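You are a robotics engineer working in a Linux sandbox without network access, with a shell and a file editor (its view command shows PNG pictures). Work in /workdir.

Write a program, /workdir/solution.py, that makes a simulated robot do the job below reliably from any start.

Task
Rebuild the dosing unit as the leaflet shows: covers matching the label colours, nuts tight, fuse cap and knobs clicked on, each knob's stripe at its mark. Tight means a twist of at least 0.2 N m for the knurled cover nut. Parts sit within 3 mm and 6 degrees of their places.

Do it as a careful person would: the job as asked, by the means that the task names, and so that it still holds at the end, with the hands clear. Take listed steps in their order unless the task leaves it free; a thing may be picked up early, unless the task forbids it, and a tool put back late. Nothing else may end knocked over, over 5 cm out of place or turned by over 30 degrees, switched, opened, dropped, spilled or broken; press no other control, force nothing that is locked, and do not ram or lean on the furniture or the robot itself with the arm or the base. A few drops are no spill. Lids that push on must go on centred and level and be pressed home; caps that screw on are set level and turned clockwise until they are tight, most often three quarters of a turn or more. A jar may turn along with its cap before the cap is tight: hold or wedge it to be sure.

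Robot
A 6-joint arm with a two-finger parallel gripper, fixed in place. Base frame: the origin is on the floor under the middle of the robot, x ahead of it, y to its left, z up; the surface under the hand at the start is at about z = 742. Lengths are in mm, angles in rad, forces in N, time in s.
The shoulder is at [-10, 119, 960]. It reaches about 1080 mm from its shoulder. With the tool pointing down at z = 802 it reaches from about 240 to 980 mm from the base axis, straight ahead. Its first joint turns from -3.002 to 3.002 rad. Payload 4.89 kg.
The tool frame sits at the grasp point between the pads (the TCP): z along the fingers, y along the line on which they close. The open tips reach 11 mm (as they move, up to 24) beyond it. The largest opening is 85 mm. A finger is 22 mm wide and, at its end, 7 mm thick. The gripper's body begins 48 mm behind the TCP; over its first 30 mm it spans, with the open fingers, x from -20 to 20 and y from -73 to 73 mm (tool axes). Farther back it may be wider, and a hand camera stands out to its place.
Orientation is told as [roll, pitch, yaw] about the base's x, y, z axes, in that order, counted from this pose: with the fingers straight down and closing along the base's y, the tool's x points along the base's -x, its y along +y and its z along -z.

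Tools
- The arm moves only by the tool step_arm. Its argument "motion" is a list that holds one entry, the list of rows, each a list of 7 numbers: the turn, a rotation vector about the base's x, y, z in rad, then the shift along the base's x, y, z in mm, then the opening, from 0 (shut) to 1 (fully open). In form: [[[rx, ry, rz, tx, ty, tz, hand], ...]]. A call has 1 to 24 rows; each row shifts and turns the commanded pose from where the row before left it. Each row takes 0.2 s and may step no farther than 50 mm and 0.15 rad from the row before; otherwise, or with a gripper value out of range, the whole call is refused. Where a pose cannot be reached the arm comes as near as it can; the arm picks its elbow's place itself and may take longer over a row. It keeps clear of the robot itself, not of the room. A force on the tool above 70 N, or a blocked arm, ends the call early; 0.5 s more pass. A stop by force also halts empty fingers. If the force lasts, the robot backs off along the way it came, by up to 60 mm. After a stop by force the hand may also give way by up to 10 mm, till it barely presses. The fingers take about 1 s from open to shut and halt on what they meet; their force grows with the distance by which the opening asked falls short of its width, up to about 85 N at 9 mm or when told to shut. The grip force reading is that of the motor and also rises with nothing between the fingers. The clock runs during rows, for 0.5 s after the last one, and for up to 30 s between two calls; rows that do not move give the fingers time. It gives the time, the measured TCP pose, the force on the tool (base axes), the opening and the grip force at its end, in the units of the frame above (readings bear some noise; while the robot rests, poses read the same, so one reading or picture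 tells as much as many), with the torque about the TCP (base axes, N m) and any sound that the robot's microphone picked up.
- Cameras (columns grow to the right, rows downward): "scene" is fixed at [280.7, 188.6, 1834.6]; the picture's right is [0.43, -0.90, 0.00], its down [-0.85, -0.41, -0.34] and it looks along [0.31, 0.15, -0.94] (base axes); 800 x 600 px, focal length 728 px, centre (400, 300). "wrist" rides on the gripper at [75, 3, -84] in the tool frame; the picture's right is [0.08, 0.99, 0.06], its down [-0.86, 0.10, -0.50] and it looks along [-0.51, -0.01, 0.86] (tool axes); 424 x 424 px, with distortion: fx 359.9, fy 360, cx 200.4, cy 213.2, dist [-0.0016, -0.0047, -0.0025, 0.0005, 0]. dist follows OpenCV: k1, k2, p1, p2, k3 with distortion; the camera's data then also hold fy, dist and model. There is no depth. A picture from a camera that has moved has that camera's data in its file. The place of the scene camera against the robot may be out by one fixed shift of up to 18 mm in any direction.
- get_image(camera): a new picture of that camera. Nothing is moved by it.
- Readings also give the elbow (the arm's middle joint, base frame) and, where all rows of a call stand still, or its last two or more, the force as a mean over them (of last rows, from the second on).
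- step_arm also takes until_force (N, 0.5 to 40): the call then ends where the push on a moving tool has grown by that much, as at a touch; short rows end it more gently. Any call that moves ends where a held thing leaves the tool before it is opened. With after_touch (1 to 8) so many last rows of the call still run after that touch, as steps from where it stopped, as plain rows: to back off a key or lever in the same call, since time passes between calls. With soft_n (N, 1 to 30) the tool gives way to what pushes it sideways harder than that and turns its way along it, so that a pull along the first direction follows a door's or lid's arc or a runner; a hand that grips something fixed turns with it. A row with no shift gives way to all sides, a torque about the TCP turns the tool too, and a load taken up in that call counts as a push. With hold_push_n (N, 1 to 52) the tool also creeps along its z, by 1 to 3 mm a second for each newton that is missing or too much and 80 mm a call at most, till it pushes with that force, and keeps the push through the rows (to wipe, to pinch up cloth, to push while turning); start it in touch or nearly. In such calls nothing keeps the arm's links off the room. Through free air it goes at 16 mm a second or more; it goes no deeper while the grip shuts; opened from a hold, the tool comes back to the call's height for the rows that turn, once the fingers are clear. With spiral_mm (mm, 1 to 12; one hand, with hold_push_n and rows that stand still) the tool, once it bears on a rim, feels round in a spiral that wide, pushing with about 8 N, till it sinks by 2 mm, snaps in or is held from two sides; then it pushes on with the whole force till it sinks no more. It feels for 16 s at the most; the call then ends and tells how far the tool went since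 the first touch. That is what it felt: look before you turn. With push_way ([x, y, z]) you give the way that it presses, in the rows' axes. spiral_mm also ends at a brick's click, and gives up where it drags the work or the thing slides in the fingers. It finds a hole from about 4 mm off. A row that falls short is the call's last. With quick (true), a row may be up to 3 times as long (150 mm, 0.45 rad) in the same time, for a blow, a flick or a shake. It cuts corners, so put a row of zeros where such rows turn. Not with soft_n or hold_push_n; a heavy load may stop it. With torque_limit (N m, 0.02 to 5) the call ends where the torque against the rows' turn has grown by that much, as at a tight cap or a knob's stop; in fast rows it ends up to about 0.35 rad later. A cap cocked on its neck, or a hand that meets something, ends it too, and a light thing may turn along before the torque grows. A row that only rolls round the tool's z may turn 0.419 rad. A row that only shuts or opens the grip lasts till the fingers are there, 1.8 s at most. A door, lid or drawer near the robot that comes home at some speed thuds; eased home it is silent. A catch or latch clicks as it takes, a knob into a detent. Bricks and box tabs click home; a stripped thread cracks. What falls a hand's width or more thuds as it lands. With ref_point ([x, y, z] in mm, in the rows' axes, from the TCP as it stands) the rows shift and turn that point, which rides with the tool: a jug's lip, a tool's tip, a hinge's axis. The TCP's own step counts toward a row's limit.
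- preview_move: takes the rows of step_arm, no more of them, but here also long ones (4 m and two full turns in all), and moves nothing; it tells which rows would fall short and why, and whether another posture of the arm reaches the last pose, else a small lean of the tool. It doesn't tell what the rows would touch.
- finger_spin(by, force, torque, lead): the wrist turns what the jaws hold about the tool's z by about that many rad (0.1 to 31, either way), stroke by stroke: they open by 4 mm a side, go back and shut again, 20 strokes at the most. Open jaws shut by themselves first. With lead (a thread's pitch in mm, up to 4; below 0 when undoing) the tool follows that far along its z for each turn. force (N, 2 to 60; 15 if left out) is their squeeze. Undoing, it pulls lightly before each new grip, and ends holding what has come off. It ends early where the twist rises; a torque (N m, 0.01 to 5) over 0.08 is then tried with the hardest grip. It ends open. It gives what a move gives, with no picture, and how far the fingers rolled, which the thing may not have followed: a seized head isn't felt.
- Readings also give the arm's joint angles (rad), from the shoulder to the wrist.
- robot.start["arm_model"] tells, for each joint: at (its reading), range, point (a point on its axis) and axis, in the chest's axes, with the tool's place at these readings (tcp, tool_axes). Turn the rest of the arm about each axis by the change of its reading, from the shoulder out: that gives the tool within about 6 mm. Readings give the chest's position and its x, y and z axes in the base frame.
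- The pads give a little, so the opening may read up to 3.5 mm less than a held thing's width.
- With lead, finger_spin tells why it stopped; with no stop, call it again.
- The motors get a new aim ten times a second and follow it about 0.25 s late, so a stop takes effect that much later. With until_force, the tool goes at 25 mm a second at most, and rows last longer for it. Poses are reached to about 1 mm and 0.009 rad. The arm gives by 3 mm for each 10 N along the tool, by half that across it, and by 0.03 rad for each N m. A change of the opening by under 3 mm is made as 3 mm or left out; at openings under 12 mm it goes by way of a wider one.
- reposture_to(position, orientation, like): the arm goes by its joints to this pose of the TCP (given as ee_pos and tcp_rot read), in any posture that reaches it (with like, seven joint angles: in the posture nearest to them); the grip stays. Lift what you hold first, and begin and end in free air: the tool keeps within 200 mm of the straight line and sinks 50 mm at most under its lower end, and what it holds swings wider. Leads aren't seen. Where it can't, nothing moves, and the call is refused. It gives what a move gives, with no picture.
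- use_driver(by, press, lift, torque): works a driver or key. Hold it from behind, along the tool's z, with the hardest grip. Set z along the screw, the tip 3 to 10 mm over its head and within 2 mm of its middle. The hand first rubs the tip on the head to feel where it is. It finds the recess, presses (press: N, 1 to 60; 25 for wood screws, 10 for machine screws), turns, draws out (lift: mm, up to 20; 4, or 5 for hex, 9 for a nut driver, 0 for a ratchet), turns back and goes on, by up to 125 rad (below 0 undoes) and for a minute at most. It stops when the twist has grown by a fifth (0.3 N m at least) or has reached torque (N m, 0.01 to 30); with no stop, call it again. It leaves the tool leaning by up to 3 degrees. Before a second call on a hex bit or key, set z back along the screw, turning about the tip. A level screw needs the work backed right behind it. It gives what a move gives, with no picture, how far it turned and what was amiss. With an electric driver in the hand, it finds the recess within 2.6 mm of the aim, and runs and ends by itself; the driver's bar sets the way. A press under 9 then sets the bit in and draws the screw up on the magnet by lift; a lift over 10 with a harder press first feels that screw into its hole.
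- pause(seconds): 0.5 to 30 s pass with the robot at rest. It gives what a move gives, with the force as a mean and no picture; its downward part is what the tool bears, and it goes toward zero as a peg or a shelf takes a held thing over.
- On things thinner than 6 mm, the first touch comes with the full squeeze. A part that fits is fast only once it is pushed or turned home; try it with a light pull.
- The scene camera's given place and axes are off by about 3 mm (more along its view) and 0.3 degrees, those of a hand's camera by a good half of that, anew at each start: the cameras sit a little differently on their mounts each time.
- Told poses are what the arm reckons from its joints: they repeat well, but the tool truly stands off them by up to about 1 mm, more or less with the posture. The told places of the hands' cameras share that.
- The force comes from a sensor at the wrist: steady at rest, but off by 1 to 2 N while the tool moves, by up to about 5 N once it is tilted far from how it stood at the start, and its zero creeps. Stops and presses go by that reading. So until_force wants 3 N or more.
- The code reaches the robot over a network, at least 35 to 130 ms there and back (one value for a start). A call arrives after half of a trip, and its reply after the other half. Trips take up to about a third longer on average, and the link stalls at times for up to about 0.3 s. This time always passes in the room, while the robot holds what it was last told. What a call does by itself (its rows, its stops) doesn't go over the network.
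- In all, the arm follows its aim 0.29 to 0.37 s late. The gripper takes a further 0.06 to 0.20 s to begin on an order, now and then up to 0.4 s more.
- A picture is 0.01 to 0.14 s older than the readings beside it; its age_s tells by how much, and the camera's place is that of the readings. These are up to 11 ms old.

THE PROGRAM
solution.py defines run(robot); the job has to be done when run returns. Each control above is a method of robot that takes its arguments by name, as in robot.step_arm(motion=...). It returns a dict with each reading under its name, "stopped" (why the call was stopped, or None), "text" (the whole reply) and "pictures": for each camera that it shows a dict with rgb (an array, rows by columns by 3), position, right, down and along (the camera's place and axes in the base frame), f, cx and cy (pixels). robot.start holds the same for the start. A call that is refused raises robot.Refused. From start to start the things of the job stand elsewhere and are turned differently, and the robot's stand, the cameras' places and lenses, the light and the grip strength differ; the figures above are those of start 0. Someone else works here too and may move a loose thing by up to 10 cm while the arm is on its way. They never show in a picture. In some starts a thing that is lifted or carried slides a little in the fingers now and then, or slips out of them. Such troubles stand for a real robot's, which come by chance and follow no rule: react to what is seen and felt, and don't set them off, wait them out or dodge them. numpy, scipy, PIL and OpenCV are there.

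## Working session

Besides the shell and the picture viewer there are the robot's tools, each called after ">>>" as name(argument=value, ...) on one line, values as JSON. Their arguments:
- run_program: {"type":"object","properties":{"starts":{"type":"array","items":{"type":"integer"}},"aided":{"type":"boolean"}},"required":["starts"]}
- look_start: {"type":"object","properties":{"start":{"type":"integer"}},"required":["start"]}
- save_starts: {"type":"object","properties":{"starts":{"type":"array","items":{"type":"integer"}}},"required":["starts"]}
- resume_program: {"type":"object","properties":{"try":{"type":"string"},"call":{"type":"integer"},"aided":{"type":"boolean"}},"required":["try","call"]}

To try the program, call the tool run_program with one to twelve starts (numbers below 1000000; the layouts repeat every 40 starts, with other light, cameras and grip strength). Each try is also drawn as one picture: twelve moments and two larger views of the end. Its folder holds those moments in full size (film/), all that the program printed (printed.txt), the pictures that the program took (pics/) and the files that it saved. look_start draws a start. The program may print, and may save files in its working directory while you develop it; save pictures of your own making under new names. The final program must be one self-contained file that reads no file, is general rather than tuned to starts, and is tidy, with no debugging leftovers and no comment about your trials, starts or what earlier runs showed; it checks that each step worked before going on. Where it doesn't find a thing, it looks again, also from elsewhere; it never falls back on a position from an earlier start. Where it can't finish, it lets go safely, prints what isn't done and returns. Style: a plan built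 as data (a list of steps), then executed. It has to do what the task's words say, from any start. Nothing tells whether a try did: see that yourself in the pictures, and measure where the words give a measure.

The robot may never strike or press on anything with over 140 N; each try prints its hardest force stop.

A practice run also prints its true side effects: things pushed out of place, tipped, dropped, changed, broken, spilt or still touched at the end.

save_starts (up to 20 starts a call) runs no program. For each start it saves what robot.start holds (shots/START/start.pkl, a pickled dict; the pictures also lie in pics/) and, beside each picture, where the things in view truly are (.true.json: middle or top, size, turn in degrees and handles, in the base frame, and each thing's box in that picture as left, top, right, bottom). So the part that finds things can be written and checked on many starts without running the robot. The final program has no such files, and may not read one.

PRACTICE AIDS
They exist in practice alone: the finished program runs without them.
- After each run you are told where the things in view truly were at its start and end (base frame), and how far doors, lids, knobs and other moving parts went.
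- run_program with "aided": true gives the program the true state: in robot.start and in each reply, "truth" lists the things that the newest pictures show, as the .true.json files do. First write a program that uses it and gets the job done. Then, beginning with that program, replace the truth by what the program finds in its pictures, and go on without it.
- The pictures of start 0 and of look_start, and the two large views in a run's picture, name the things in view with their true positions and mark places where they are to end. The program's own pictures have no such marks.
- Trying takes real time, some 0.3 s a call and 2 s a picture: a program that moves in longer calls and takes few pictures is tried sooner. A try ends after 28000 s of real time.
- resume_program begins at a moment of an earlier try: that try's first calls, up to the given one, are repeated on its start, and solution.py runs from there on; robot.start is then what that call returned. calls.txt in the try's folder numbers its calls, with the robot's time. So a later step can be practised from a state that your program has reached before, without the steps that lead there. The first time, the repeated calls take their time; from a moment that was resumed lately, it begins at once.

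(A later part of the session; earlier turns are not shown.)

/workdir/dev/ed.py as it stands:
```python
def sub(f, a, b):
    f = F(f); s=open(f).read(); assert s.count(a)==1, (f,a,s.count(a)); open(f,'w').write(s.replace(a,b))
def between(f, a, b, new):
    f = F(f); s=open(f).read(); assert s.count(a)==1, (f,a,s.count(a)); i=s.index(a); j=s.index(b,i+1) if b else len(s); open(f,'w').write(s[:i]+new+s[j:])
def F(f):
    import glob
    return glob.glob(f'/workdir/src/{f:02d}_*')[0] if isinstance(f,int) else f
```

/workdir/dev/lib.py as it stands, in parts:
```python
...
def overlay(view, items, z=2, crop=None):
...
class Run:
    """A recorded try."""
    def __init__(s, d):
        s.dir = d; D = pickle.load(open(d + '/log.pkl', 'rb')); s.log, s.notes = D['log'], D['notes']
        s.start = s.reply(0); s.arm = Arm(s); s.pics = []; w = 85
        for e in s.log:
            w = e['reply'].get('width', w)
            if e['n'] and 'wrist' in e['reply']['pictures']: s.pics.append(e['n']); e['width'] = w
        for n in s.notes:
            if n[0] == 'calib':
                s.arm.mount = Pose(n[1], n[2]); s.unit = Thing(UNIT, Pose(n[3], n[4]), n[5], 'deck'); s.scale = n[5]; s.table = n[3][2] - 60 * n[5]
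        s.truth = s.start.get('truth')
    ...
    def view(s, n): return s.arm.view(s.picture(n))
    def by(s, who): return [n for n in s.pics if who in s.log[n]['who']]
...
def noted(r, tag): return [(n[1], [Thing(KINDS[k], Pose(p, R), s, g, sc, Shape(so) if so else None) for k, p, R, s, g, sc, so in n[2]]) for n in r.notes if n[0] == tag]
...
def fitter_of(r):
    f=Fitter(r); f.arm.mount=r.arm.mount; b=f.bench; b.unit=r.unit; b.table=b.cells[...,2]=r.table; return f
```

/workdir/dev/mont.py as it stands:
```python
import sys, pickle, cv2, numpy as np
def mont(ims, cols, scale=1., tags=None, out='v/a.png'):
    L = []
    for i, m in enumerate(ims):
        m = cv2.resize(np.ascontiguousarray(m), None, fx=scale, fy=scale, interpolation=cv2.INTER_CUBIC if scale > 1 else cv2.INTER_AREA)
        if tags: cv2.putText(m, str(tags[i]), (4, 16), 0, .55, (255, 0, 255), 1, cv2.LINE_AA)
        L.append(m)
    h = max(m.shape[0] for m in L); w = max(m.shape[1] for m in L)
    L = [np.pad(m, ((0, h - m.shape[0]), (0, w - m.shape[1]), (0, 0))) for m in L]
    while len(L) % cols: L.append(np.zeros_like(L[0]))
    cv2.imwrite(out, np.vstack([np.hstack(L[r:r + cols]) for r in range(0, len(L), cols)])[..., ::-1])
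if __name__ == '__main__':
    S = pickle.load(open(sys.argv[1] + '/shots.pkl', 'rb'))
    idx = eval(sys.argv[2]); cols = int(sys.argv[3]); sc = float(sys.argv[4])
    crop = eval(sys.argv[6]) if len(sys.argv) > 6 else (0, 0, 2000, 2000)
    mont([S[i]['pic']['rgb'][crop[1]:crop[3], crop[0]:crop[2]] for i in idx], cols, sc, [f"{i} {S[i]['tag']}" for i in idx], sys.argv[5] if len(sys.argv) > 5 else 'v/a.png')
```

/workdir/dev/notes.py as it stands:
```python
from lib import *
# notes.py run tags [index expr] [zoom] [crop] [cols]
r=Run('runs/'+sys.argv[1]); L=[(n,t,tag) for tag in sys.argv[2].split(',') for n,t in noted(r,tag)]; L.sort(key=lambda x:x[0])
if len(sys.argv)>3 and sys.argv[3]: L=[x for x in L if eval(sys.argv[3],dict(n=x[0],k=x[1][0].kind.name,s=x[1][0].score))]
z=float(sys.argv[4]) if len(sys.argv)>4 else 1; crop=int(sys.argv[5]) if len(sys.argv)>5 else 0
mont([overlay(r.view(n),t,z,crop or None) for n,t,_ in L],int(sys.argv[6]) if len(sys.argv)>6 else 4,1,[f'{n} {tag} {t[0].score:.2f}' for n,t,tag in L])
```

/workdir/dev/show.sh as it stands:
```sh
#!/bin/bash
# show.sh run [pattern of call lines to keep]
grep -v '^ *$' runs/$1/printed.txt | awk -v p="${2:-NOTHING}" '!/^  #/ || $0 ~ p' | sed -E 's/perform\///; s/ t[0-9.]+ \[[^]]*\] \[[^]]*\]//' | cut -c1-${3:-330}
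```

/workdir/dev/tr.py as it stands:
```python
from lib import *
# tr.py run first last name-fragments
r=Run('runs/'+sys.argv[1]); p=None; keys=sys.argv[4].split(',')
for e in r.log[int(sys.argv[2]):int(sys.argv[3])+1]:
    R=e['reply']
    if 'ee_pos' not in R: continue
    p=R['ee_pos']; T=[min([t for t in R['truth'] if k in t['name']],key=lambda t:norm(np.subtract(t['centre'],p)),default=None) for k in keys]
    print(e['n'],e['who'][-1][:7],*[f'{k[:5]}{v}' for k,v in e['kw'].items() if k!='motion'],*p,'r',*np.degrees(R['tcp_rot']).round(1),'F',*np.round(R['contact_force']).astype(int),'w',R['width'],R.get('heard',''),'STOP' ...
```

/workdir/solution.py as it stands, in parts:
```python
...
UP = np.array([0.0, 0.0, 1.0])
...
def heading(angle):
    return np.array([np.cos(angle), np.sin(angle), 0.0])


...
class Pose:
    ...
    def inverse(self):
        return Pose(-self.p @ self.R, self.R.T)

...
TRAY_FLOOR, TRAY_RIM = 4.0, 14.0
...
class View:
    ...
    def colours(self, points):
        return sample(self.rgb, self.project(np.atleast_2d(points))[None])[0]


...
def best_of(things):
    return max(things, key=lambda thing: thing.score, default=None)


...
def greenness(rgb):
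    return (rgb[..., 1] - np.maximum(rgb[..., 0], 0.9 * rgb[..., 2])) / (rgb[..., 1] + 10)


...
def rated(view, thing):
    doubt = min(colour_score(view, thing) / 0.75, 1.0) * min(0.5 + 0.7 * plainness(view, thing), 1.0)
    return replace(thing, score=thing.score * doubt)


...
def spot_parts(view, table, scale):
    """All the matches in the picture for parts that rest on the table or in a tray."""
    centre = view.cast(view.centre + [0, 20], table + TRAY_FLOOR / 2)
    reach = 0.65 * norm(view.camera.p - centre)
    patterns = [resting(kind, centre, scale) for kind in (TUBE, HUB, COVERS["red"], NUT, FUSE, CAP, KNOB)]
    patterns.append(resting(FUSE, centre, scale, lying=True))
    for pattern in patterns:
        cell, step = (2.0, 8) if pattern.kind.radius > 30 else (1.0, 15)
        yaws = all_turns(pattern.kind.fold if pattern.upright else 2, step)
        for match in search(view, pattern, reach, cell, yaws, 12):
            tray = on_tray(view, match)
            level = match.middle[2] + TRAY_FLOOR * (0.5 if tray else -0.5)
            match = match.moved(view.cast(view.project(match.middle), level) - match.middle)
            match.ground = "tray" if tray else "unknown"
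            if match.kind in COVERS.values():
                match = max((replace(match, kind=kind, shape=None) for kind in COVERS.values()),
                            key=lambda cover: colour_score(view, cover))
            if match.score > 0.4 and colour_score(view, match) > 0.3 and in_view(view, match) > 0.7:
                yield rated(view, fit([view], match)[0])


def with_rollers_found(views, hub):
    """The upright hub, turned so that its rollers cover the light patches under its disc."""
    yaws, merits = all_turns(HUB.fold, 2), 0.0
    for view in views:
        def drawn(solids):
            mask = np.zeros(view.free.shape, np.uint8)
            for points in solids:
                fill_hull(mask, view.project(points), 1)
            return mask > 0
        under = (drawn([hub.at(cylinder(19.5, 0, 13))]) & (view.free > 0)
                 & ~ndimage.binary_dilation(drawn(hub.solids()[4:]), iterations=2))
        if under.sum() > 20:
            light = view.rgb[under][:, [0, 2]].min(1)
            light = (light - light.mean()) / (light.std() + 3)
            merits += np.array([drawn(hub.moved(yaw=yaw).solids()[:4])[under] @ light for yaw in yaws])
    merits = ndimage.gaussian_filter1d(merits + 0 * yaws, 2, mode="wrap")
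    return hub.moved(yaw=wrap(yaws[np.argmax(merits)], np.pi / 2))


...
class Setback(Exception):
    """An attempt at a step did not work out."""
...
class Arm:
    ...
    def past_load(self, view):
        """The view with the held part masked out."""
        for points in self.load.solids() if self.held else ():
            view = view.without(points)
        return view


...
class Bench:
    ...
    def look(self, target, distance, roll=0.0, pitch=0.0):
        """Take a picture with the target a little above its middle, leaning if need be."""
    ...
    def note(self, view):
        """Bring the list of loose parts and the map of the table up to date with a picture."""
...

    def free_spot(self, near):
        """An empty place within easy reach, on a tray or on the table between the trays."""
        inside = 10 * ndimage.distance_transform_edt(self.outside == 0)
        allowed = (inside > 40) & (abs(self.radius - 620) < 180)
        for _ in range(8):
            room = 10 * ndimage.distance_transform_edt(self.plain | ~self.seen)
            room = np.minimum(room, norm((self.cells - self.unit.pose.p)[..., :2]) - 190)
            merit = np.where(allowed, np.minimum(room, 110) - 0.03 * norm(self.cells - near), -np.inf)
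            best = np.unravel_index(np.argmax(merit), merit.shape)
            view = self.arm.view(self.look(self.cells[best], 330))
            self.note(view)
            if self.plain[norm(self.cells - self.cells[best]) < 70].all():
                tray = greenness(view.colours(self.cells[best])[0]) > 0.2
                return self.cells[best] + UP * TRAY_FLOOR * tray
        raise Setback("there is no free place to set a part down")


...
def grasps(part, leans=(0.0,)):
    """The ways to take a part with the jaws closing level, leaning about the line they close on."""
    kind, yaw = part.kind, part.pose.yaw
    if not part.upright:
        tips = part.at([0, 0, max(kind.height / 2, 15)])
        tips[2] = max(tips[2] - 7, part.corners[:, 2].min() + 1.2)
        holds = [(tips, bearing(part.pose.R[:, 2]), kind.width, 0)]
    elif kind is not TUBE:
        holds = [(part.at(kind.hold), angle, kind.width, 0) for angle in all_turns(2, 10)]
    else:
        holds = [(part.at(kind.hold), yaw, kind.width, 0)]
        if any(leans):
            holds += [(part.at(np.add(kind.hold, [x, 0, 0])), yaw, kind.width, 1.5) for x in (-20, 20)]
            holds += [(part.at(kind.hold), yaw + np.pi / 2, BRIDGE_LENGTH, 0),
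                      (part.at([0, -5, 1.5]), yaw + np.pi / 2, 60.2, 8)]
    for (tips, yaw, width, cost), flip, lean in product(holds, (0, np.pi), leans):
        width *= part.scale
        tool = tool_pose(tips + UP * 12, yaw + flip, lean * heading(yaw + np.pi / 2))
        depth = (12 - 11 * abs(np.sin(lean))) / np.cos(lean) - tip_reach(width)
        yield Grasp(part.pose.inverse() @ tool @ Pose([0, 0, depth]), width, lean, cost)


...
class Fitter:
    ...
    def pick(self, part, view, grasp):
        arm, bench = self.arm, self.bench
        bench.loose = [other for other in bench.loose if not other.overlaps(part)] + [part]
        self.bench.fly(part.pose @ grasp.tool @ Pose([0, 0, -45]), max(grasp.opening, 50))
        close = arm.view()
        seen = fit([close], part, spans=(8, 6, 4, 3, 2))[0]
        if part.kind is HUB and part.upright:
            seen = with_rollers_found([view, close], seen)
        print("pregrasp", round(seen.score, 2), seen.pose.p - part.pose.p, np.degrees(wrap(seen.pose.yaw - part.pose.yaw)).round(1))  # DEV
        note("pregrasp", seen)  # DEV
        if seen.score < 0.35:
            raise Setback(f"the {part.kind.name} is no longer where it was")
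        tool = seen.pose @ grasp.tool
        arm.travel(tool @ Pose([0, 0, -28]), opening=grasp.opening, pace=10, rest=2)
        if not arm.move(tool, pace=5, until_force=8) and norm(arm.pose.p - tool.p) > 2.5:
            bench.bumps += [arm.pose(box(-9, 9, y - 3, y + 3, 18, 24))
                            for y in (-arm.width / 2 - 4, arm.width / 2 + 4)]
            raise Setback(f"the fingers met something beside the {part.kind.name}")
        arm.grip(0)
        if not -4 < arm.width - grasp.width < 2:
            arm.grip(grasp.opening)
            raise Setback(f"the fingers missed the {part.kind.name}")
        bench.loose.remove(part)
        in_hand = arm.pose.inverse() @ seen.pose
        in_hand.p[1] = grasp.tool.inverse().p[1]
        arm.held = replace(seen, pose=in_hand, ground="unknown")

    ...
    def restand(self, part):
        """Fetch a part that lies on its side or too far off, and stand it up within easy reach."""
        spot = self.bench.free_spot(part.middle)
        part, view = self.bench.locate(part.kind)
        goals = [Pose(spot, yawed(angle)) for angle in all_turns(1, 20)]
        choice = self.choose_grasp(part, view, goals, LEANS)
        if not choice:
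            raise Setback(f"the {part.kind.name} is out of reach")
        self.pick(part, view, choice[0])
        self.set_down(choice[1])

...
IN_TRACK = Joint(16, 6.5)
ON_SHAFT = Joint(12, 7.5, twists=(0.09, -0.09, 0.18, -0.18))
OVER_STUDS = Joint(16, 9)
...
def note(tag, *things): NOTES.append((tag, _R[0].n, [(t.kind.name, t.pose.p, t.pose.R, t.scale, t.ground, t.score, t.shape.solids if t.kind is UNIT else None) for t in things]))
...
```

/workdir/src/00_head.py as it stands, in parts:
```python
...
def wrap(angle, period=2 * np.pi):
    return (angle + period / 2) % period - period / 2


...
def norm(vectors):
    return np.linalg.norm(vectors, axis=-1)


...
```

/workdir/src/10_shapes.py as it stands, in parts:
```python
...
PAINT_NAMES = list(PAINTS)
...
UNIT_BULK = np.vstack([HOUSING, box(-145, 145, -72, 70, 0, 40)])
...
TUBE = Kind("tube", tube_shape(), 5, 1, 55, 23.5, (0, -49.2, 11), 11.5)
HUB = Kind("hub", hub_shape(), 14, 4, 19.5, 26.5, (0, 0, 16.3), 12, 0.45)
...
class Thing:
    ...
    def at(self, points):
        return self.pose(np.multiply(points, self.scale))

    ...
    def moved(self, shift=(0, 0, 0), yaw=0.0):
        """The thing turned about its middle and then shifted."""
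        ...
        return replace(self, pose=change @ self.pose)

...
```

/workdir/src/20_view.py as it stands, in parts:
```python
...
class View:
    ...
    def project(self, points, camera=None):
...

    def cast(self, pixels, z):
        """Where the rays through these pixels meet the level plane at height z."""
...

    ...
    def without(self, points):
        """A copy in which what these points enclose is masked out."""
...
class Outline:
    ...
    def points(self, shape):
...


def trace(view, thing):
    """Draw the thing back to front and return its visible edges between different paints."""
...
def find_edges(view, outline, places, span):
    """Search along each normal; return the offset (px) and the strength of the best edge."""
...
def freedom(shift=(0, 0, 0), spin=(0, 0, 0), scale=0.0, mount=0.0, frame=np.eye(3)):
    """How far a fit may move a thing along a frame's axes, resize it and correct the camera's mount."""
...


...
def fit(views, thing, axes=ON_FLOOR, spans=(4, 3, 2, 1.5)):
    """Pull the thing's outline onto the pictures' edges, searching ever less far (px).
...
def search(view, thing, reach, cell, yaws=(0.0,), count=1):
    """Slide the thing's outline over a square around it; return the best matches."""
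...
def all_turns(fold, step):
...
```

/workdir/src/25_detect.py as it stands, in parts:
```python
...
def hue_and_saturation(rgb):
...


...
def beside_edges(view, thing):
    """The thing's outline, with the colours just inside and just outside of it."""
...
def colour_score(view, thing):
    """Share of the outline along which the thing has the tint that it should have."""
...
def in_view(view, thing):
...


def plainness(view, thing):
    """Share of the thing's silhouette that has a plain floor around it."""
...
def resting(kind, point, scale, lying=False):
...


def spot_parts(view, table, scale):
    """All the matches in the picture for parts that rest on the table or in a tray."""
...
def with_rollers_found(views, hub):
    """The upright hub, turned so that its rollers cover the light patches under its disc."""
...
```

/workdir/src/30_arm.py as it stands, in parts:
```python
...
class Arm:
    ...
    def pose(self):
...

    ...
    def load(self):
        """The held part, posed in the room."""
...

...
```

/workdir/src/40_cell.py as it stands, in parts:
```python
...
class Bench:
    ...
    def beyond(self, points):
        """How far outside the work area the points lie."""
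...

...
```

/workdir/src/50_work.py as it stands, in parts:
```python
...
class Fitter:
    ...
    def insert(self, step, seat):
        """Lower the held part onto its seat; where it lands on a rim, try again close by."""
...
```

View /workdir/v/a.png

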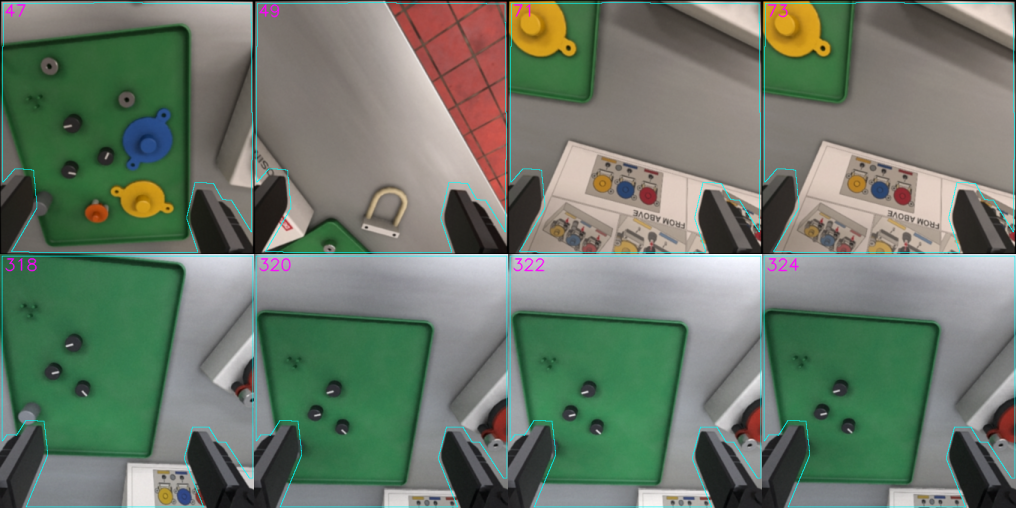

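```bash
cd /workdir && python3 - <<'E'
import sys; sys.path.insert(0,'dev')
from lib import *
r=Run('runs/016_start1008'); f=fitter_of(r); b=f.bench
P=[n for n in r.by('locate') if 30<n<70]; print(P)
ims=[]
for n in (P[0],P[1],P[4]):
    v=r.view(n); parts=list(spot_parts(v.without(b.unit.at(UNIT_BULK)),b.table,b.unit.scale))
    print(n,[(p.kind.name,round(p.score,2),p.pose.p.round(),round(colour_score(v,p),2),round(plainness(v,p),2),b.beyond(p.middle)) for p in parts if p.kind is TUBE])
    centre=v.cast(v.centre+[0,20],b.table+2)
    M=search(v,resting(TUBE,centre,b.unit.scale),150,2.,all_turns(1,8),2); print([(round(m.score,2),m.pose.p,colour_score(v,m),in_view(v,m)) for m in M])
    m=fit([v],M[0])[0]; o,i,_=beside_edges(v,m)
    for nm in('cream','white'):
        c=i[o.inner==PAINT_NAMES.index(nm)]; print(nm,np.median(c,0),np.percentile(hue_and_saturation(c)[1],[10,50,90]))
    ims.append(overlay(v,M[:1],1))
ims.append(cv2.resize(r.start['pictures']['scene']['rgb'],(565,424)))
mont(ims,4,.6)
E
```

```text
[39, 41, 43, 51, 65, 67, 69]
39 [('tube', 0.42, array([468., 439., 741.]), 1.0, 0.63, array([0.])), ('tube', 0.05, array([592., 414., 745.]), 0.38, 0.93, array([0.]))]
[(0.8, array([467.19, 438.91, 743.17]), 0.9999999990164812, 1.0), (0.45, array([591.19, 416.91, 743.17]), 0.3373317336803321, 0.875)]
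cream [151.41 135.55 110.15] [0.23 0.27 0.28]
white [179.6  167.99 160.01] [0.09 0.1  0.12]
41 [('tube', 0.61, array([470., 440., 741.]), 1.0, 0.83, array([0.])), ('tube', 0.06, array([594., 414., 745.]), 0.34, 0.84, array([0.]))]
[(0.73, array([470.51, 433.38, 743.17]), 0.9999999985280769, 1.0), (0.44, array([616.51, 635.38, 743.17]), 0.12378885318271793, 0.9181034482758621)]
cream [126.48 118.99 110.01] [0.08 0.21 0.28]
white [135.67 126.38 104.78] [0.09 0.1  0.14]
65 [('tube', 0.4, array([377., 308., 741.]), 1.0, 0.55, array([0.])), ('tube', 0.43, array([467., 438., 741.]), 1.0, 0.61, array([0.]))]
[(0.83, array([376.5 , 307.8 , 743.17]), 0.999999999016228, 1.0), (0.77, array([464.5 , 435.8 , 743.17]), 0.9999999979452512, 0.7974137931034483)]
cream [180.92 171.47 150.88] [0.08 0.27 0.29]
white [197.52 185.07 176.18] [0.08 0.1  0.12]
```

View /workdir/v/a.png

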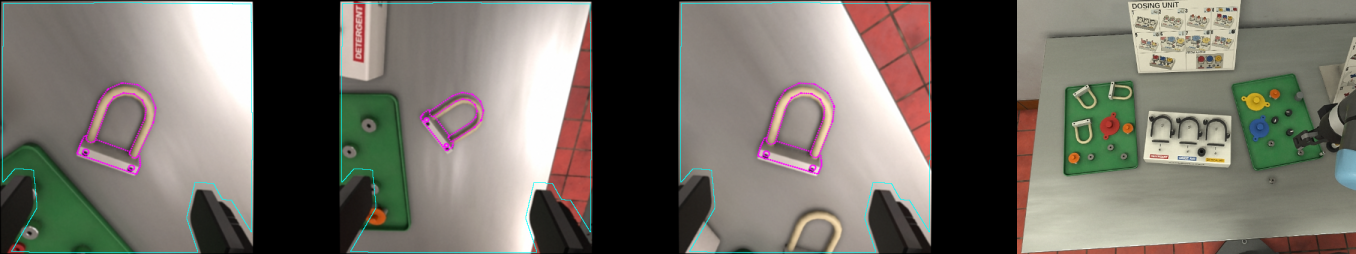

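```bash
cd /workdir && python3 - <<'E'
import sys; sys.path.insert(0,'dev')
from lib import *
r=Run('runs/016_start1008'); f=fitter_of(r); b=f.bench
ims=[]
for n in (39,65):
    v=r.view(n)
    centre=v.cast(v.centre+[0,20],b.table)
    m=search(v,resting(TUBE,centre,b.unit.scale),150,2.,all_turns(1,8),2)[0]
    for spans in ((4,3,2,1.5),(8,6,4,3,2,1.5),(2,1.5)):
        g=fit([v],m,spans=spans)[0]; print(n,spans,round(g.score,2),g.pose.p,np.degrees(g.pose.yaw).round(1))
    h=fit([v],m,freedom((8,8,8),(0,0,.2)),(4,3,2,1.5))[0]; print('z free',h.score,h.pose.p)
    print([ (t['centre'],t['yaw']) for t in r.log[n-1]['reply']['truth']+r.log[n]['reply'].get('truth',[]) if 'tube' in t['name']])
    ims+= [overlay(v,[g],3,70),overlay(v,[],3)[...]]
    c=(v.project(g.at(g.shape.points.mean(0)))*3).astype(int); ims[-1]=ims[-1][c[1]-210:c[1]+210,c[0]-210:c[0]+210]
mont(ims[:3],3,1)
E
```

```text
39 (4, 3, 2, 1.5) 0.71 [470.22 440.67 741.17] 119.9
39 (8, 6, 4, 3, 2, 1.5) 0.71 [470.23 440.66 741.17] 119.9
39 (2, 1.5) 0.43 [467.82 439.37 741.17] 119.8
z free 0.6977074301297064 [470.13 440.56 741.35]
[([481.0, 445.0, 752.0], 120.0), ([877.0, 553.0, 756.0], 116.0), ([882.0, 418.0, 756.0], 163.0), ([481.0, 445.0, 752.0], 120.0), ([877.0, 553.0, 756.0], 116.0), ([882.0, 418.0, 756.0], 163.0)]
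65 (4, 3, 2, 1.5) 0.43 [377.91 308.36 741.17] 120.2
65 (8, 6, 4, 3, 2, 1.5) 0.68 [380.34 309.84 741.17] 120.1
65 (2, 1.5) 0.44 [377.34 308.27 741.17] 119.9
z free 0.4314242237815745 [377.91 308.41 741.19]
[([481.0, 445.0, 752.0], 120.0), ([877.0, 553.0, 756.0], 116.0), ([391.0, 315.0, 752.0], 120.0), ([481.0, 445.0, 752.0], 120.0), ([877.0, 553.0, 756.0], 116.0), ([391.0, 315.0, 752.0], 120.0)]
```

View /workdir/v/a.png

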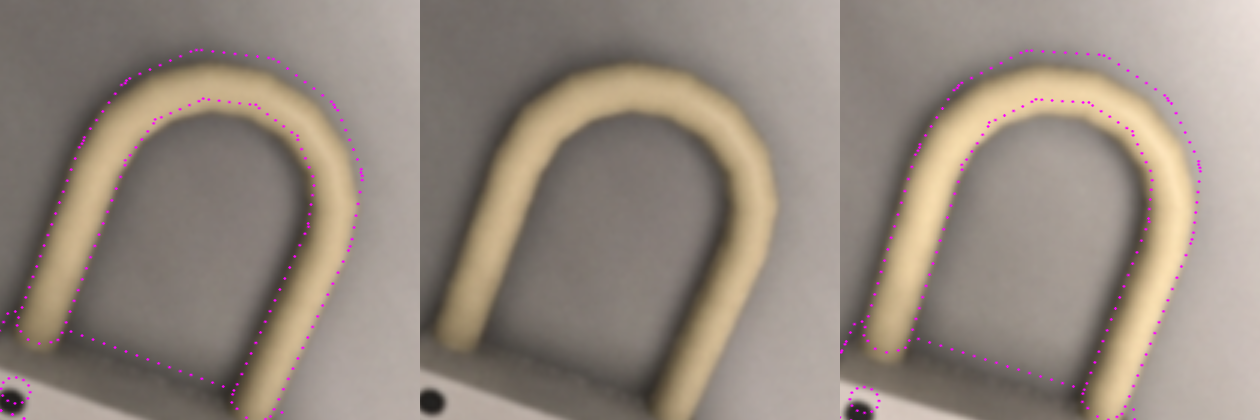

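```bash
cd /workdir && dev/show.sh 016_start1015 NOTHING 200 | awk '/===== hub \[96/{p=1} p' | head -24; python3 dev/notes.py 016_start1015 pregrasp,hover "k=='hub' and n>125" 2 80 4
```

```text
===== hub [96. 30.  0.]
locate hub 0.56 [763.92 604.66 740.16] [(0.82, array([763.5 , 604.21, 740.16]))]
locate hub 0.82 [763.5  604.21 740.16] [(0.78, array([763.56, 604.2 , 740.16]))]
grasp 34.9 lean -0.3490658503988659 gaps [50.0, 50.0, 50.0]
pregrasp 0.84 [-0.27 -0.17  0.  ] -1.8
set down at [-0.56 -0.02 -0.1 ]
locate hub 1.0 [569.4  450.07 736.07] [(0.69, array([569.66, 450.35, 736.16]))]
grasp 34.9 lean 0.0 gaps [50.0, 8.6, 22.0]
pregrasp 0.7 [ 0.49 -0.45  0.  ] -30.1
slide fits [(0.6, -0.2), (0.58, -0.3), (0.24, 2.9), (0.23, 5.6), (0.3, 9.1), (0.28, 11.0)]
held 0.6 [-0.2 -0.4 -0. ] 0.0
unit 0.68 [ 0.39 -0.34  0.  ] -0.02
touch at [-0.16  0.02 10.94] 0.1 [-0.2  0.   0.8]
touch at [-0.03 -0.09 11.04] 5.0 [0.  0.1 1.2]
touch at [-0.03  0.19 11.04] -5.0 [0.  0.  0.7]
touch at [-0.12  0.35 10.94] 10.2 [-0.1 -0.3  0.9]
touch at [ 0.07  0.29 10.94] -10.3 [-0.3 -0.2  1. ]
touch at [ 1.16 -0.19 11.64] -0.4 [ 0.  -0.3  1. ]
touch at [ 0.76  0.91 11.64] -0.4 [0.3 0.4 0.8]
touch at [-0.4   0.32 10.94] -0.4 [-0.2 -0.3  1. ]
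touch at [-0.16  0.13 10.54] -0.4 [0.5 0.4 0.9]
touch at [-0.26 -1.29 11.24] -0.4 [0.9 0.7 0.5]
touch at [ 0.46 -0.6  11.34] -0.4 [-0.1  1.1  1. ]
touch at [ 2.84  0.33 12.14] -0.4 [0.5 0.  1.3]
```

View /workdir/v/a.png

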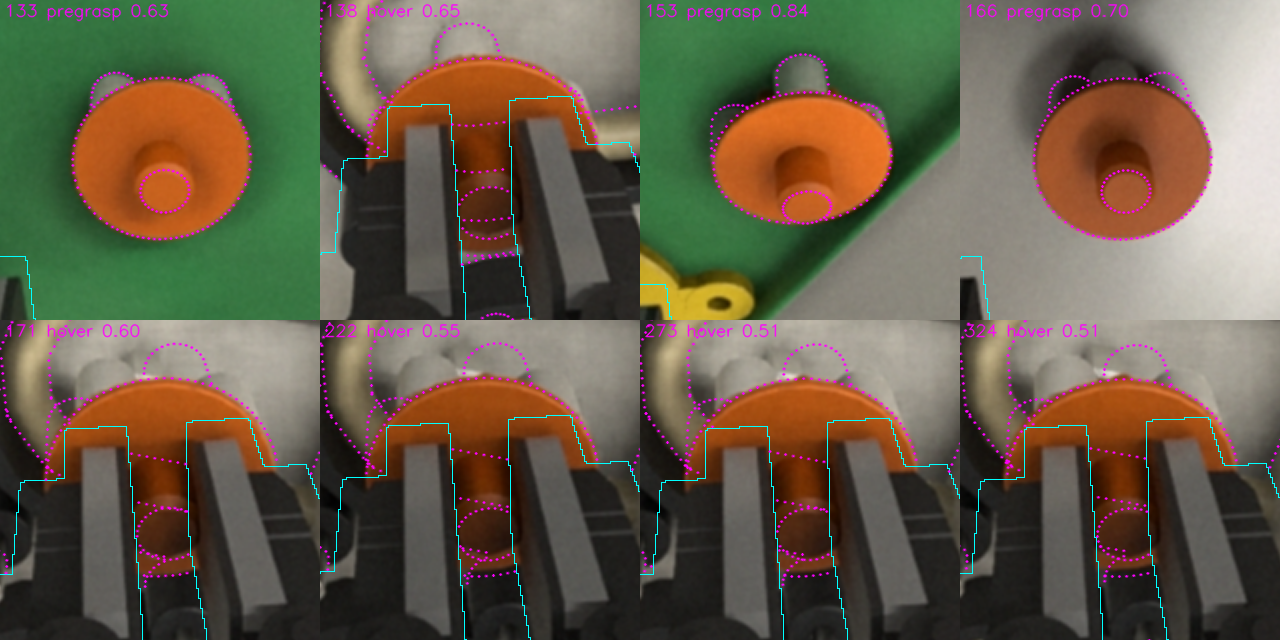

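```bash
cd /workdir && cat > dev/hubyaw.py <<'E'
from lib import *
def by_edges(views,hub):
    yaws=all_turns(4,2); M=np.zeros(len(yaws))
    white=PAINT_NAMES.index('white')
    for v in views:
        for i,y in enumerate(yaws):
            h=hub.moved(yaw=y); o=trace(v,h)
            off,st=find_edges(v,o,v.project(h.at(o.points(h.shape))),2)
            w=o.lengths*(o.inner==white)
            M[i]+=w@(np.minimum(st/6,1)*np.exp(-.5*off**2))/(w.sum()+10)
    M=ndimage.gaussian_filter1d(M,1,mode='wrap')
    return hub.moved(yaw=wrap(yaws[np.argmax(M)],np.pi/2))
out=[]
for d in sorted(glob.glob('runs/01[2-9]*')):
    try: r=Run(d)
    except Exception as e: continue
    for n,(t,) in noted(r,'pregrasp'):
        if t.kind is not HUB: continue
        T=[u for e in r.log[max(n-3,0):n+4] for u in e['reply'].get('truth') or [] if 'hub' in u['name'] and norm(np.subtract(u['centre'],t.pose.p)[:2])<6]
        if not T: continue
        V=[r.view(max(p for p in r.pics if p<n)),r.view(n)]
        e=[round(np.degrees(wrap(h.pose.yaw-np.radians(T[0]['yaw']),np.pi/2))) for h in (with_rollers_found(V,t),by_edges(V,t))]
        out.append((t.ground,*e))
for g in ('tray','unknown'): print(g,[o[1:] for o in out if o[0]==g])
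E
python3 dev/hubyaw.py
```

```text
tray [(-10, 2), (-2, 0), (0, 0), (0, 0), (0, 0), (-1, 1), (-2, 0), (-4, 0), (-2, 0), (1, 1), (0, 0), (-3, 1), (-1, -1), (0, 0), (-2, 0), (-2, 0), (-1, 1), (0, 0), (-1, -1), (1, 1), (-2, 2), (0, 0), (-7, 1), (-1, 1), (-2, 0), (-3, -1), (-2, 0), (-2, 0), (-1, 1), (-1, -1), (-1, 1), (0, 0), (-2, 0), (-1, 1)]
unknown [(0, 0), (41, -1), (-4, 0)]
```

```bash
cd /workdir/dev && cp -r ../src ../old/src2 && python3 - <<'E'
from ed import *
between(25,"def with_rollers_found",None,'''def with_rollers_found(views, hub):
    """The upright hub, turned so that its rollers lie on edges, however faint."""
    def support(view, turned):
        outline = trace(view, turned)
        places = view.project(turned.at(outline.points(turned.shape)))
        offsets, strengths = find_edges(view, outline, places, 2)
        weights = outline.lengths * (outline.inner == PAINT_NAMES.index("white"))
        hits = np.minimum(strengths / 6, 1) * np.exp(-0.5 * offsets ** 2)
        return weights @ hits / (weights.sum() + 10)

    hubs = [hub.moved(yaw=yaw - np.pi / 4) for yaw in all_turns(HUB.fold, 2)]
    merits = [sum(support(view, turned) for view in views) for turned in hubs]
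    return hubs[np.argmax(ndimage.gaussian_filter1d(merits, 1, mode="wrap"))]
''')
sub(25,"""                yield rated(view, fit([view], match)[0])
""","""                fits = [fit([view], match)[0]]
                if fits[0].score < 0.65:
                    fits.append(fit([view], match, spans=(8, 6, 4, 3, 2, 1.5))[0])
                yield rated(view, best_of(fits))
""")
between(40,"    def free_spot",None,'''    def free_spot(self, part):
        """An empty place for the part within easy reach, in a tray or on the table."""
        need = part.kind.radius * part.scale / 2 + 38
        beside_unit = abs(self.unit.pose.inverse()(self.cells))[..., :2] - (190, 130)
        allowed = (self.outside == 0) & (self.radius > 400) & (self.radius < 800)
        for _ in range(10):
            room = 10 * ndimage.distance_transform_edt((self.plain | ~self.seen) & (self.outside < 60))
            room = np.minimum(np.minimum(room, beside_unit.max(-1)), need + 40)
            merit = np.where(allowed, room - 0.03 * norm(self.cells - part.middle), -np.inf)
            spot = self.cells[np.unravel_index(np.argmax(merit), merit.shape)]
            view = self.arm.past_load(self.arm.view(self.look(spot, 330)))
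            self.note(view)
            if self.plain[norm(self.cells - spot) < need].all():
                return spot + UP * TRAY_FLOOR * (greenness(view.colours(spot)[0]) > 0.2)
            allowed &= norm(self.cells - spot) > 25
        raise Setback("there is no free place to set a part down")
''')
sub(50,"""        holds = [(part.at(kind.hold), angle, kind.width, 0) for angle in all_turns(2, 10)]
""","""        holds = [(part.at(kind.hold) + aside * heading(angle), angle, kind.width, abs(aside) / 2)
                 for angle, aside in product(all_turns(2, 10), (0, -6, 6))]
""")
sub(50,"self.bench.free_spot(part.middle)","self.bench.free_spot(part)")
sub(50,"""        bench.loose.remove(part)
""","""        bench.loose.remove(part)
        bench.seen &= norm(bench.cells - part.middle) > part.kind.radius + 40
""")
sub(60,"twists=(0.09, -0.09, 0.18, -0.18))","twists=tuple(0.09 * k * way for k in range(1, 9) for way in (1, -1)))")
E
cd /workdir; cat > /tmp/knobturn.py <<'E'
import numpy as np
def show(tag,r):
    print(tag,r['ee_pos'],r['tcp_rot'],r['contact_force'],r['moment'],r['width'],r['stopped'],r.get('heard'),[(t['name'][:12],t['centre'],t['yaw'],t['tilt']) for t in r['truth'] if ('knob' in t['name'] or 'dosing' in t['name']) and np.hypot(*np.subtract(t['centre'],r['ee_pos'])[:2])<(30 if 'knob' in t['name'] else 300)])
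def run(robot):
    show('s',robot.start)
    r=robot.step_arm(motion=[[[0,0,0,0,0,10,.0]]+[[0,0,0,0,0,0,.42]]*5]); show('open',r)
    r=robot.step_arm(motion=[[[0,0,0,0,0,-4.4,.42]]*5],until_force=8); show('down',r)
    r=robot.step_arm(motion=[[[0,0,0,0,0,0,0]]*2]); show('grip',r)
    r=robot.step_arm(motion=[[[0,0,.015,0,0,0,0]]*14],torque_limit=.2); show('turn',r)
    r=robot.step_arm(motion=[[[0,0,0,0,0,1.5,0]]*14],until_force=5); show('pull',r)
    r=robot.step_arm(motion=[[[0,0,0,0,0,0,.42]]*2]); show('open',r)
E
grep -n "check_height/feel_top" runs/016_start1002/printed.txt | tail -2 | cut -c1-150; tail -8 runs/016_start1002/calls.txt | cut -c1-100; cp /tmp/knobturn.py solution.py
```

```text
417 965.2 s step_arm
418 966.5 s step_arm
419 968.2 s step_arm
420 969.2 s step_arm
421 971.2 s step_arm
422 971.4 s get_image
423 975.4 s step_arm
424 975.6 s get_image
```

```bash
cd /workdir; grep -v '^ *$' runs/016_start1002/printed.txt | tail -18 | cut -c1-170
```

```text
  #413 feel_top/grip 1  t956.4 [710.9, 194.9, 869.2] [0.004, 0.0, -1.088] F[-0.5, -0.3, -1.5] Mz-0.01 w0.0/55.7 
  #414 feel_top/shift 14 {'until_force': 10} t959.9 [710.8, 194.0, 841.7] [0.004, 0.0, -1.088] F[-0.3, -0.4, 0.3] Mz0.01 w0.0/68.0 {'stopped in row 14': 'TOUCH'}
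top at 0.7 
  #415 click/press 8 {'hold_push_n': 25} t962.3 [710.2, 194.0, 840.3] [0.005, 0.0, -1.088] F[-6.4, -1.1, 25.2] Mz0.02 w0.0/67.7 {'heard': 'snap'}
pressed 25 [-5.68 -0.91 20.66] [710.31 194.06 816.06] snap
  #416 ease_off/shift 4  t963.9 [710.3, 194.0, 840.4] [0.004, 0.0, -1.088] F[-2.7, -0.7, 10.1] Mz0.01 w0.0/67.2 
  #417 ease_off/shift 3  t965.2 [710.3, 194.0, 840.5] [0.004, 0.0, -1.088] F[-0.5, -0.1, 2.0] Mz0.04 w0.0/67.9 
  #418 feel_top/shift 2  t966.5 [710.2, 194.2, 843.2] [0.004, 0.0, -1.088] F[-0.3, 0.0, -1.2] Mz0.0 w0.0/56.2 
  #419 feel_top/shift 5 {'until_force': 10} t968.2 [710.7, 195.3, 840.5] [0.004, 0.0, -1.088] F[-0.6, -0.5, -0.8] Mz0.01 w0.0/67.7 {'stopped in row 5': 'TOUCH'}
top at -0.5 snap
  #420 perform/check 1  t969.2 [710.3, 195.1, 855.1] [0.004, 0.0, -1.088] F[-0.7, -0.4, -1.4] Mz0.0 w0.0/55.7 
  #421 perform/check 6  t971.2 [710.3, 194.7, 879.7] [0.002, -0.004, -1.087] F[-0.9, 0.1, -1.3] Mz0.0 w84.8/0.1 
  #422 perform/check get_image
check 0.9 [0.23 0.44 0.  ] -0.6
ALL DONE
  #423 look/fly 16  t975.4 [672.5, 284.3, 1026.4] [0.002, 0.3, 0.445] F[-0.5, -0.3, -2.9] Mz0.0 w84.8/0.1 
  #424 _run_code/look get_image
real 1371 cpu 89
```

>>> resume_program(try="016_start1002", call=419, aided=true)

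```text
start 1002: the program ran to its end; ended at 981 s after 6 calls; force stops 0; side effects: dosing base is still touched; picture: runs/017_start1002/film.png
truly, at the start (base frame, mm): white dosing unit middle [643.0, 274.0, 788.0], turned -20.0 degrees; cream squeeze tube middle [775.0, 715.0, 759.0], turned 93.0 degrees; orange roller hub middle [673.0, 540.0, 761.0], turned -5.0 degrees; red pump cover middle [663.0, 728.0, 759.0], turned -128.0 degrees; cream squeeze tube middle [838.0, 32.0, 759.0], turned -41.0 degrees; orange roller hub middle [555.0, 731.0, 761.0], turned -31.0 degrees; blue pump cover middle [762.0, 573.0, 759.0], turned -119.0 degrees; cream squeeze tube middle [705.0, 57.0, 759.0], turned -64.0 degrees; orange roller hub middle [814.0, -65.0, 761.0], turned -177.0 degrees; yellow pump cover middle [664.0, 630.0, 759.0], turned 40.0 degrees; ceramic fuse middle [633.0, -86.0, 766.0], turned -123.0 degrees; knurled cover nut middle [578.0, 636.0, 755.0], turned -67.0 degrees; knurled cover nut middle [568.0, 584.0, 755.0], turned -178.0 degrees; black speed knob middle [754.0, -5.0, 756.0], turned 14.0 degrees; knurled cover nut middle [603.0, 543.0, 755.0], turned -171.0 degrees; knurled cover nut middle [536.0, 80.0, 751.0], turned -58.0 degrees
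truly, at the end (base frame, mm): white dosing unit middle [643.0, 274.0, 788.0], turned -19.0 degrees; cream squeeze tube middle [564.0, 322.0, 811.0], turned -20.0 degrees; red pump cover middle [569.0, 332.0, 826.0], turned 161.0 degrees; cream squeeze tube middle [735.0, 262.0, 811.0], turned -19.0 degrees; blue pump cover middle [653.0, 303.0, 826.0], turned 161.0 degrees; cream squeeze tube middle [650.0, 292.0, 811.0], turned -20.0 degrees; yellow pump cover middle [738.0, 272.0, 826.0], turned -19.0 degrees; knurled cover nut middle [766.0, 240.0, 827.0], turned -54.0 degrees; knurled cover nut middle [710.0, 305.0, 832.0], turned -153.0 degrees; black speed knob middle [711.0, 195.0, 809.0], turned -6.0 degrees; knurled cover nut middle [681.0, 270.0, 832.0], turned -150.0 degrees; knurled cover nut middle [540.0, 365.0, 832.0], turned -32.0 degrees; black speed knob middle [626.0, 225.0, 809.0], turned -18.0 degrees; knurled cover nut middle [596.0, 299.0, 832.0], turned 36.0 degrees; knurled cover nut middle [625.0, 335.0, 832.0], turned -146.0 degrees; black speed knob middle [541.0, 254.0, 809.0], turned -20.0 degrees
s [710.6, 195.1, 840.5] [0.004, 0.0, -1.087] [-0.6, -0.5, -0.8] [0.04, -0.09, 0.01] 0.0 stopped in row 5: the force on the tool changed by as much as was asked; the commanded pose now lies on the row's line, as far along as the tool got None [('white dosing', [643.0, 274.0, 788.0], -19.0, 0), ('black speed ', [711.0, 195.0, 809.0], -19.0, 0)]
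open [710.3, 195.2, 850.2] [0.004, 0.0, -1.087] [-0.4, 0.0, -1.4] [0.02, -0.05, 0.0] 36.0 None None [('white dosing', [643.0, 274.0, 788.0], -19.0, 0), ('black speed ', [711.0, 195.0, 809.0], -19.0, 0)]
down [710.7, 195.1, 828.0] [0.004, 0.0, -1.087] [-0.4, -0.7, -0.9] [0.12, -0.05, 0.01] 36.0 None None [('white dosing', [643.0, 274.0, 788.0], -19.0, 0), ('black speed ', [711.0, 195.0, 809.0], -19.0, 0)]
grip [710.9, 194.7, 828.3] [0.004, 0.0, -1.089] [1.7, -1.1, -0.6] [0.12, -0.1, -0.03] 22.4 None None [('white dosing', [643.0, 274.0, 788.0], -19.0, 0), ('black speed ', [711.0, 195.0, 809.0], -19.0, 0)]
turn [711.0, 194.7, 828.3] [0.003, 0.0, -0.874] [-1.1, -0.5, -0.9] [0.08, -0.13, -0.01] 22.4 None None [('white dosing', [643.0, 274.0, 788.0], -19.0, 0), ('black speed ', [711.0, 195.0, 809.0], -6.0, 0)]
pull [711.0, 194.7, 828.3] [0.003, 0.0, -0.874] [-1.7, -0.5, -0.9] [0.07, -0.18, -0.01] 22.4 stopped in row 3: the force on the tool changed by as much as was asked; the commanded pose now lies on the row's line, as far along as the tool got None [('white dosing', [643.0, 274.0, 788.0], -19.0, 0), ('black speed ', [711.0, 195.0, 809.0], -6.0, 0)]
open [710.8, 194.4, 828.3] [0.002, 0.0, -0.874] [-1.5, -1.6, -0.7] [-0.02, -0.03, 0.01] 35.2 None None [('white dosing', [643.0, 274.0, 788.0], -19.0, 0), ('black speed ', [711.0, 195.0, 809.0], -6.0, 0)]
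```

```bash
cd /workdir; python3 - <<'E'
import glob,re
for d in sorted(glob.glob('runs/0[01]*')):
    try: s=open(d+'/printed.txt').read()
    except: continue
    c=re.findall(r'^calib \S+ \[.*?\] (\S+)',s,re.M)
    if not c: continue
    out=[]
    for blk in s.split('===== ')[1:]:
        if blk.startswith('nut'):
            t=re.findall(r'touch at \[\s*(\S+)\s+(\S+)\s+(\S+?)\s*\]',blk); out.append('/'.join(x[2] for x in t))
            if 'finger_spin' in blk: out.append(str(re.findall(r"rolled[^0-9]*([0-9.]+)",blk)))
    if out: print(d[5:],c[-1][:5],*out)
E
grep finger_spin runs/016_start1032/printed.txt | cut -c1-600; python3 dev/tr.py 016_start1032 $(grep -n "" runs/016_start1032/printed.txt | awk '/===== nut \[135/{p=1} p&&/insert\/shift/{print $2; exit}' | tr -d '#') 2000 nut | head -16
```

```text
008_start0 0.971 10.84 ['18.326', '18.326', '15.708', '15.708', '10.297', '10.297']
009_start1000 0.970 6.19 ['18.326', '15.708', '8.709'] 8.68 ['18.326', '15.708', '11.414'] 6.13 ['18.326', '15.708', '8.29'] 6.3 ['18.151', '15.708', '8.709'] 7.62 ['18.151', '15.708', '11.414'] 5.76 ['18.326', '15.708', '8.727']
009_start1001 0.927 5.88 ['18.151', '15.708', '2.478'] 5.56 ['17.977', '15.708', '3.159'] 5.46 ['17.977', '15.708', '2.496'] 5.61 ['17.802', '15.708', '2.496'] 8.99/14.55/14.45/14.43 ['17.977', '11.624']
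009_start1005 1.032 5.54 ['18.326', '15.708', '0.017'] 5.51 ['18.326', '14.835'] 9.06 ['18.326', '14.835'] 9.11 ['18.5', '15.708', '0.314'] 5.7 ['18.326', '14.957'] 5.59 ['18.326', '14.957']
014_start1000 0.970 6.27 6.36 6.29 6.14 6.28 5.78 ['18.151', '15.708', '8.727']
014_start1004 1.051 
014_start1015 0.990 5.92 5.56 5.88 5.47 6.29 6.22 ['18.326', '15.708', '3.997']
014_start1037 0.947 5.06 5.31 5.24 5.42 5.85 4.43 ['17.453', '15.708', '2.269']
016_start1002 0.935 4.34 4.5 4.39 4.33 4.57 4.97 ['18.151', '12.915']
016_start1004 1.053 5.96 
016_start1010 0.949 5.75 7.3 5.93 5.92 5.84 5.81 ['18.5', '15.708', '5.48']
016_start1028 0.946 4.98 5.02 5.54 4.87 5.02 5.05 ['18.85', '15.708', '0.017']
016_start1032 0.977 6.86 7.33 7.49 7.29 7.3 6.91 ['18.326', '15.708', '11.833']
016_start1037 0.946 5.59 7.88/7.18 7.35 5.3 5.73 8.24/5.54 ['17.453', '15.708', '2.269']
  #318 perform/screw finger_spin {'by': 24, 'force': 30, 'torque': 0.3, 'lead': 1.0} t672.8 [373.3, 336.7, 852.5] [0.0, -0.009, -2.182] F[0.0, 1.3, -0.3] Mz-0.01 w30.8/0.0 {'fingers rolled': '18.326', 'strokes': '7'}
  #321 perform/screw finger_spin {'by': 24, 'force': 30, 'torque': 0.3, 'lead': 1.0} t738.4 [373.7, 337.0, 853.6] [-0.005, -0.007, -2.181] F[-0.7, 1.7, -0.7] Mz-0.01 w30.8/0.0 {'fingers rolled': '15.708', 'strokes': '6'}
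  #324 perform/screw finger_spin {'by': 24, 'force': 30, 'torque': 0.3, 'lead': 1.0} t801.4 [373.7, 336.1, 854.1] [-0.004, -0.014, -1.044] F[-0.3, 1.1, 0.0] Mz-0.02 w30.0/0.1 {'fingers rolled': '11.833', 'strokes': '6'}
312 shift 373.2 336.8 871.3 r -0.1 -0.4 24.7 F 0 1 -1 w 19.9   | 374 337 850 -111 1 |
313 shift until10 372.7 336.4 862.6 r -0.1 -0.4 24.7 F 0 1 0 w 19.9  STOP | 374 337 841 -111 0 |
314 grip 372.7 336.4 862.6 r -0.1 -0.4 24.7 F 0 1 0 w 28.8   | 374 337 841 -111 0 |
315 let_go 372.6 336.5 900.7 r -0.1 -0.4 24.7 F 0 1 -1 w 28.8   | 374 337 841 -111 0 |
316 screw 373.5 336.8 872.6 r -0.1 0.1 24.7 F 0 0 -1 w 31.9   | 374 337 841 -111 0 |
317 screw until8 373.8 336.9 855.9 r -0.1 0.1 24.7 F -1 1 0 w 31.9   | 374 337 841 -111 0 |
318 screw by24 force30 torqu0.3 lead1.0 373.3 336.7 852.5 r 0.0 -0.5 -125.0 F 0 1 0 w 30.8   | 374 337 838 -80 0 |
319 screw 373.3 336.6 872.5 r 0.3 -0.1 -125.0 F 0 1 0 w 30.8   | 374 337 838 -80 0 |
320 screw until8 373.4 336.9 856.7 r 0.3 -0.1 -125.0 F 0 1 0 w 30.8   | 374 337 838 -80 0 |
321 screw by24 force30 torqu0.3 lead1.0 373.7 337.0 853.6 r -0.3 -0.4 -125.0 F -1 2 -1 w 30.8   | 374 337 836 100 0 |
322 screw 373.7 336.8 872.2 r 0.0 0.0 -125.0 F 0 1 0 w 30.8   | 374 337 836 100 0 |
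323 screw until8 372.8 337.0 856.0 r 0.0 0.0 -125.0 F 0 1 0 w 30.8   | 374 337 836 100 0 |
324 screw by24 force30 torqu0.3 lead1.0 373.7 336.1 854.1 r -0.2 -0.8 -59.8 F 0 1 0 w 30.0  STOP | 374 337 834 122 0 |
325 screw 373.8 336.2 873.6 r -0.2 -0.8 -59.8 F -1 2 0 w 30.0   | 374 337 834 122 0 |
326 grip 373.8 336.2 874.1 r -0.2 -0.8 -59.8 F 0 1 0 w 0.0   | 374 337 834 122 0 |
327 shift until10 373.3 337.2 864.4 r -0.2 -0.7 -59.8 F 0 1 1 w 0.0  STOP | 374 337 834 122 0 |Exception ignored on flushing sys.stdout:
BrokenPipeError: [Errno 32] Broken pipe
```

```bash
cd /workdir; python3 - <<'E'
import sys; sys.path.insert(0,'dev')
from lib import *
S={}
for d in sorted(glob.glob('runs/0*')):
    try: L=pickle.load(open(d+'/log.pkl','rb'))['log']
    except: continue
    for e in L:
        s=e['reply'].get('stopped')
        if s:
            import re
            k=re.sub(r'[0-9]+(\.[0-9]+)?','N',s)[:230]; S.setdefault((e['call'],k),[]).append((d[5:],e['n']))
for k,v in S.items(): print(k,len(v),v[:3])
E
```

```text
('step_arm', "stopped in row N: the force on the tool changed by as much as was asked; the commanded pose now lies on the row's line, as far along as the tool got") 664 [('008_start0', 45), ('008_start0', 51), ('008_start0', 52)]
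('step_arm', 'stopped in row N: it sank and bears again, or is held from two sides; the commanded pose is now the measured one') 23 [('008_start0', 46), ('008_start0', 68), ('008_start0', 112)]
('finger_spin', 'the twist at the wrist rose to the torque asked for') 25 [('008_start0', 97), ('009_start1000', 217), ('009_start1000', 234)]
('finger_spin', 'the grip shut on nothing') 1 [('009_start1001', 338)]
('step_arm', 'stopped in row N: the torque grew by the amount asked; the commanded pose is now the measured one') 6 [('009_start1004', 154), ('009_start1004', 155), ('009_start1004', 156)]
('step_arm', 'stopped in row N: the held thing left the tool; the commanded pose is now the measured one') 1 [('009_start1004', 166)]
('step_arm', 'stopped in row N: the arm was blocked (forearm on something outside); the commanded pose is now the measured one') 4 [('014_start1002', 72), ('014_start1002', 86), ('014_start1002', 100)]
('step_arm', 'stopped in row N: the force on the tool passed its limit at N N (the readings are from after the stop); the commanded pose is now the measured one') 4 [('014_start1037', 416), ('014_start1037', 431), ('014_start1037', 438)]
```

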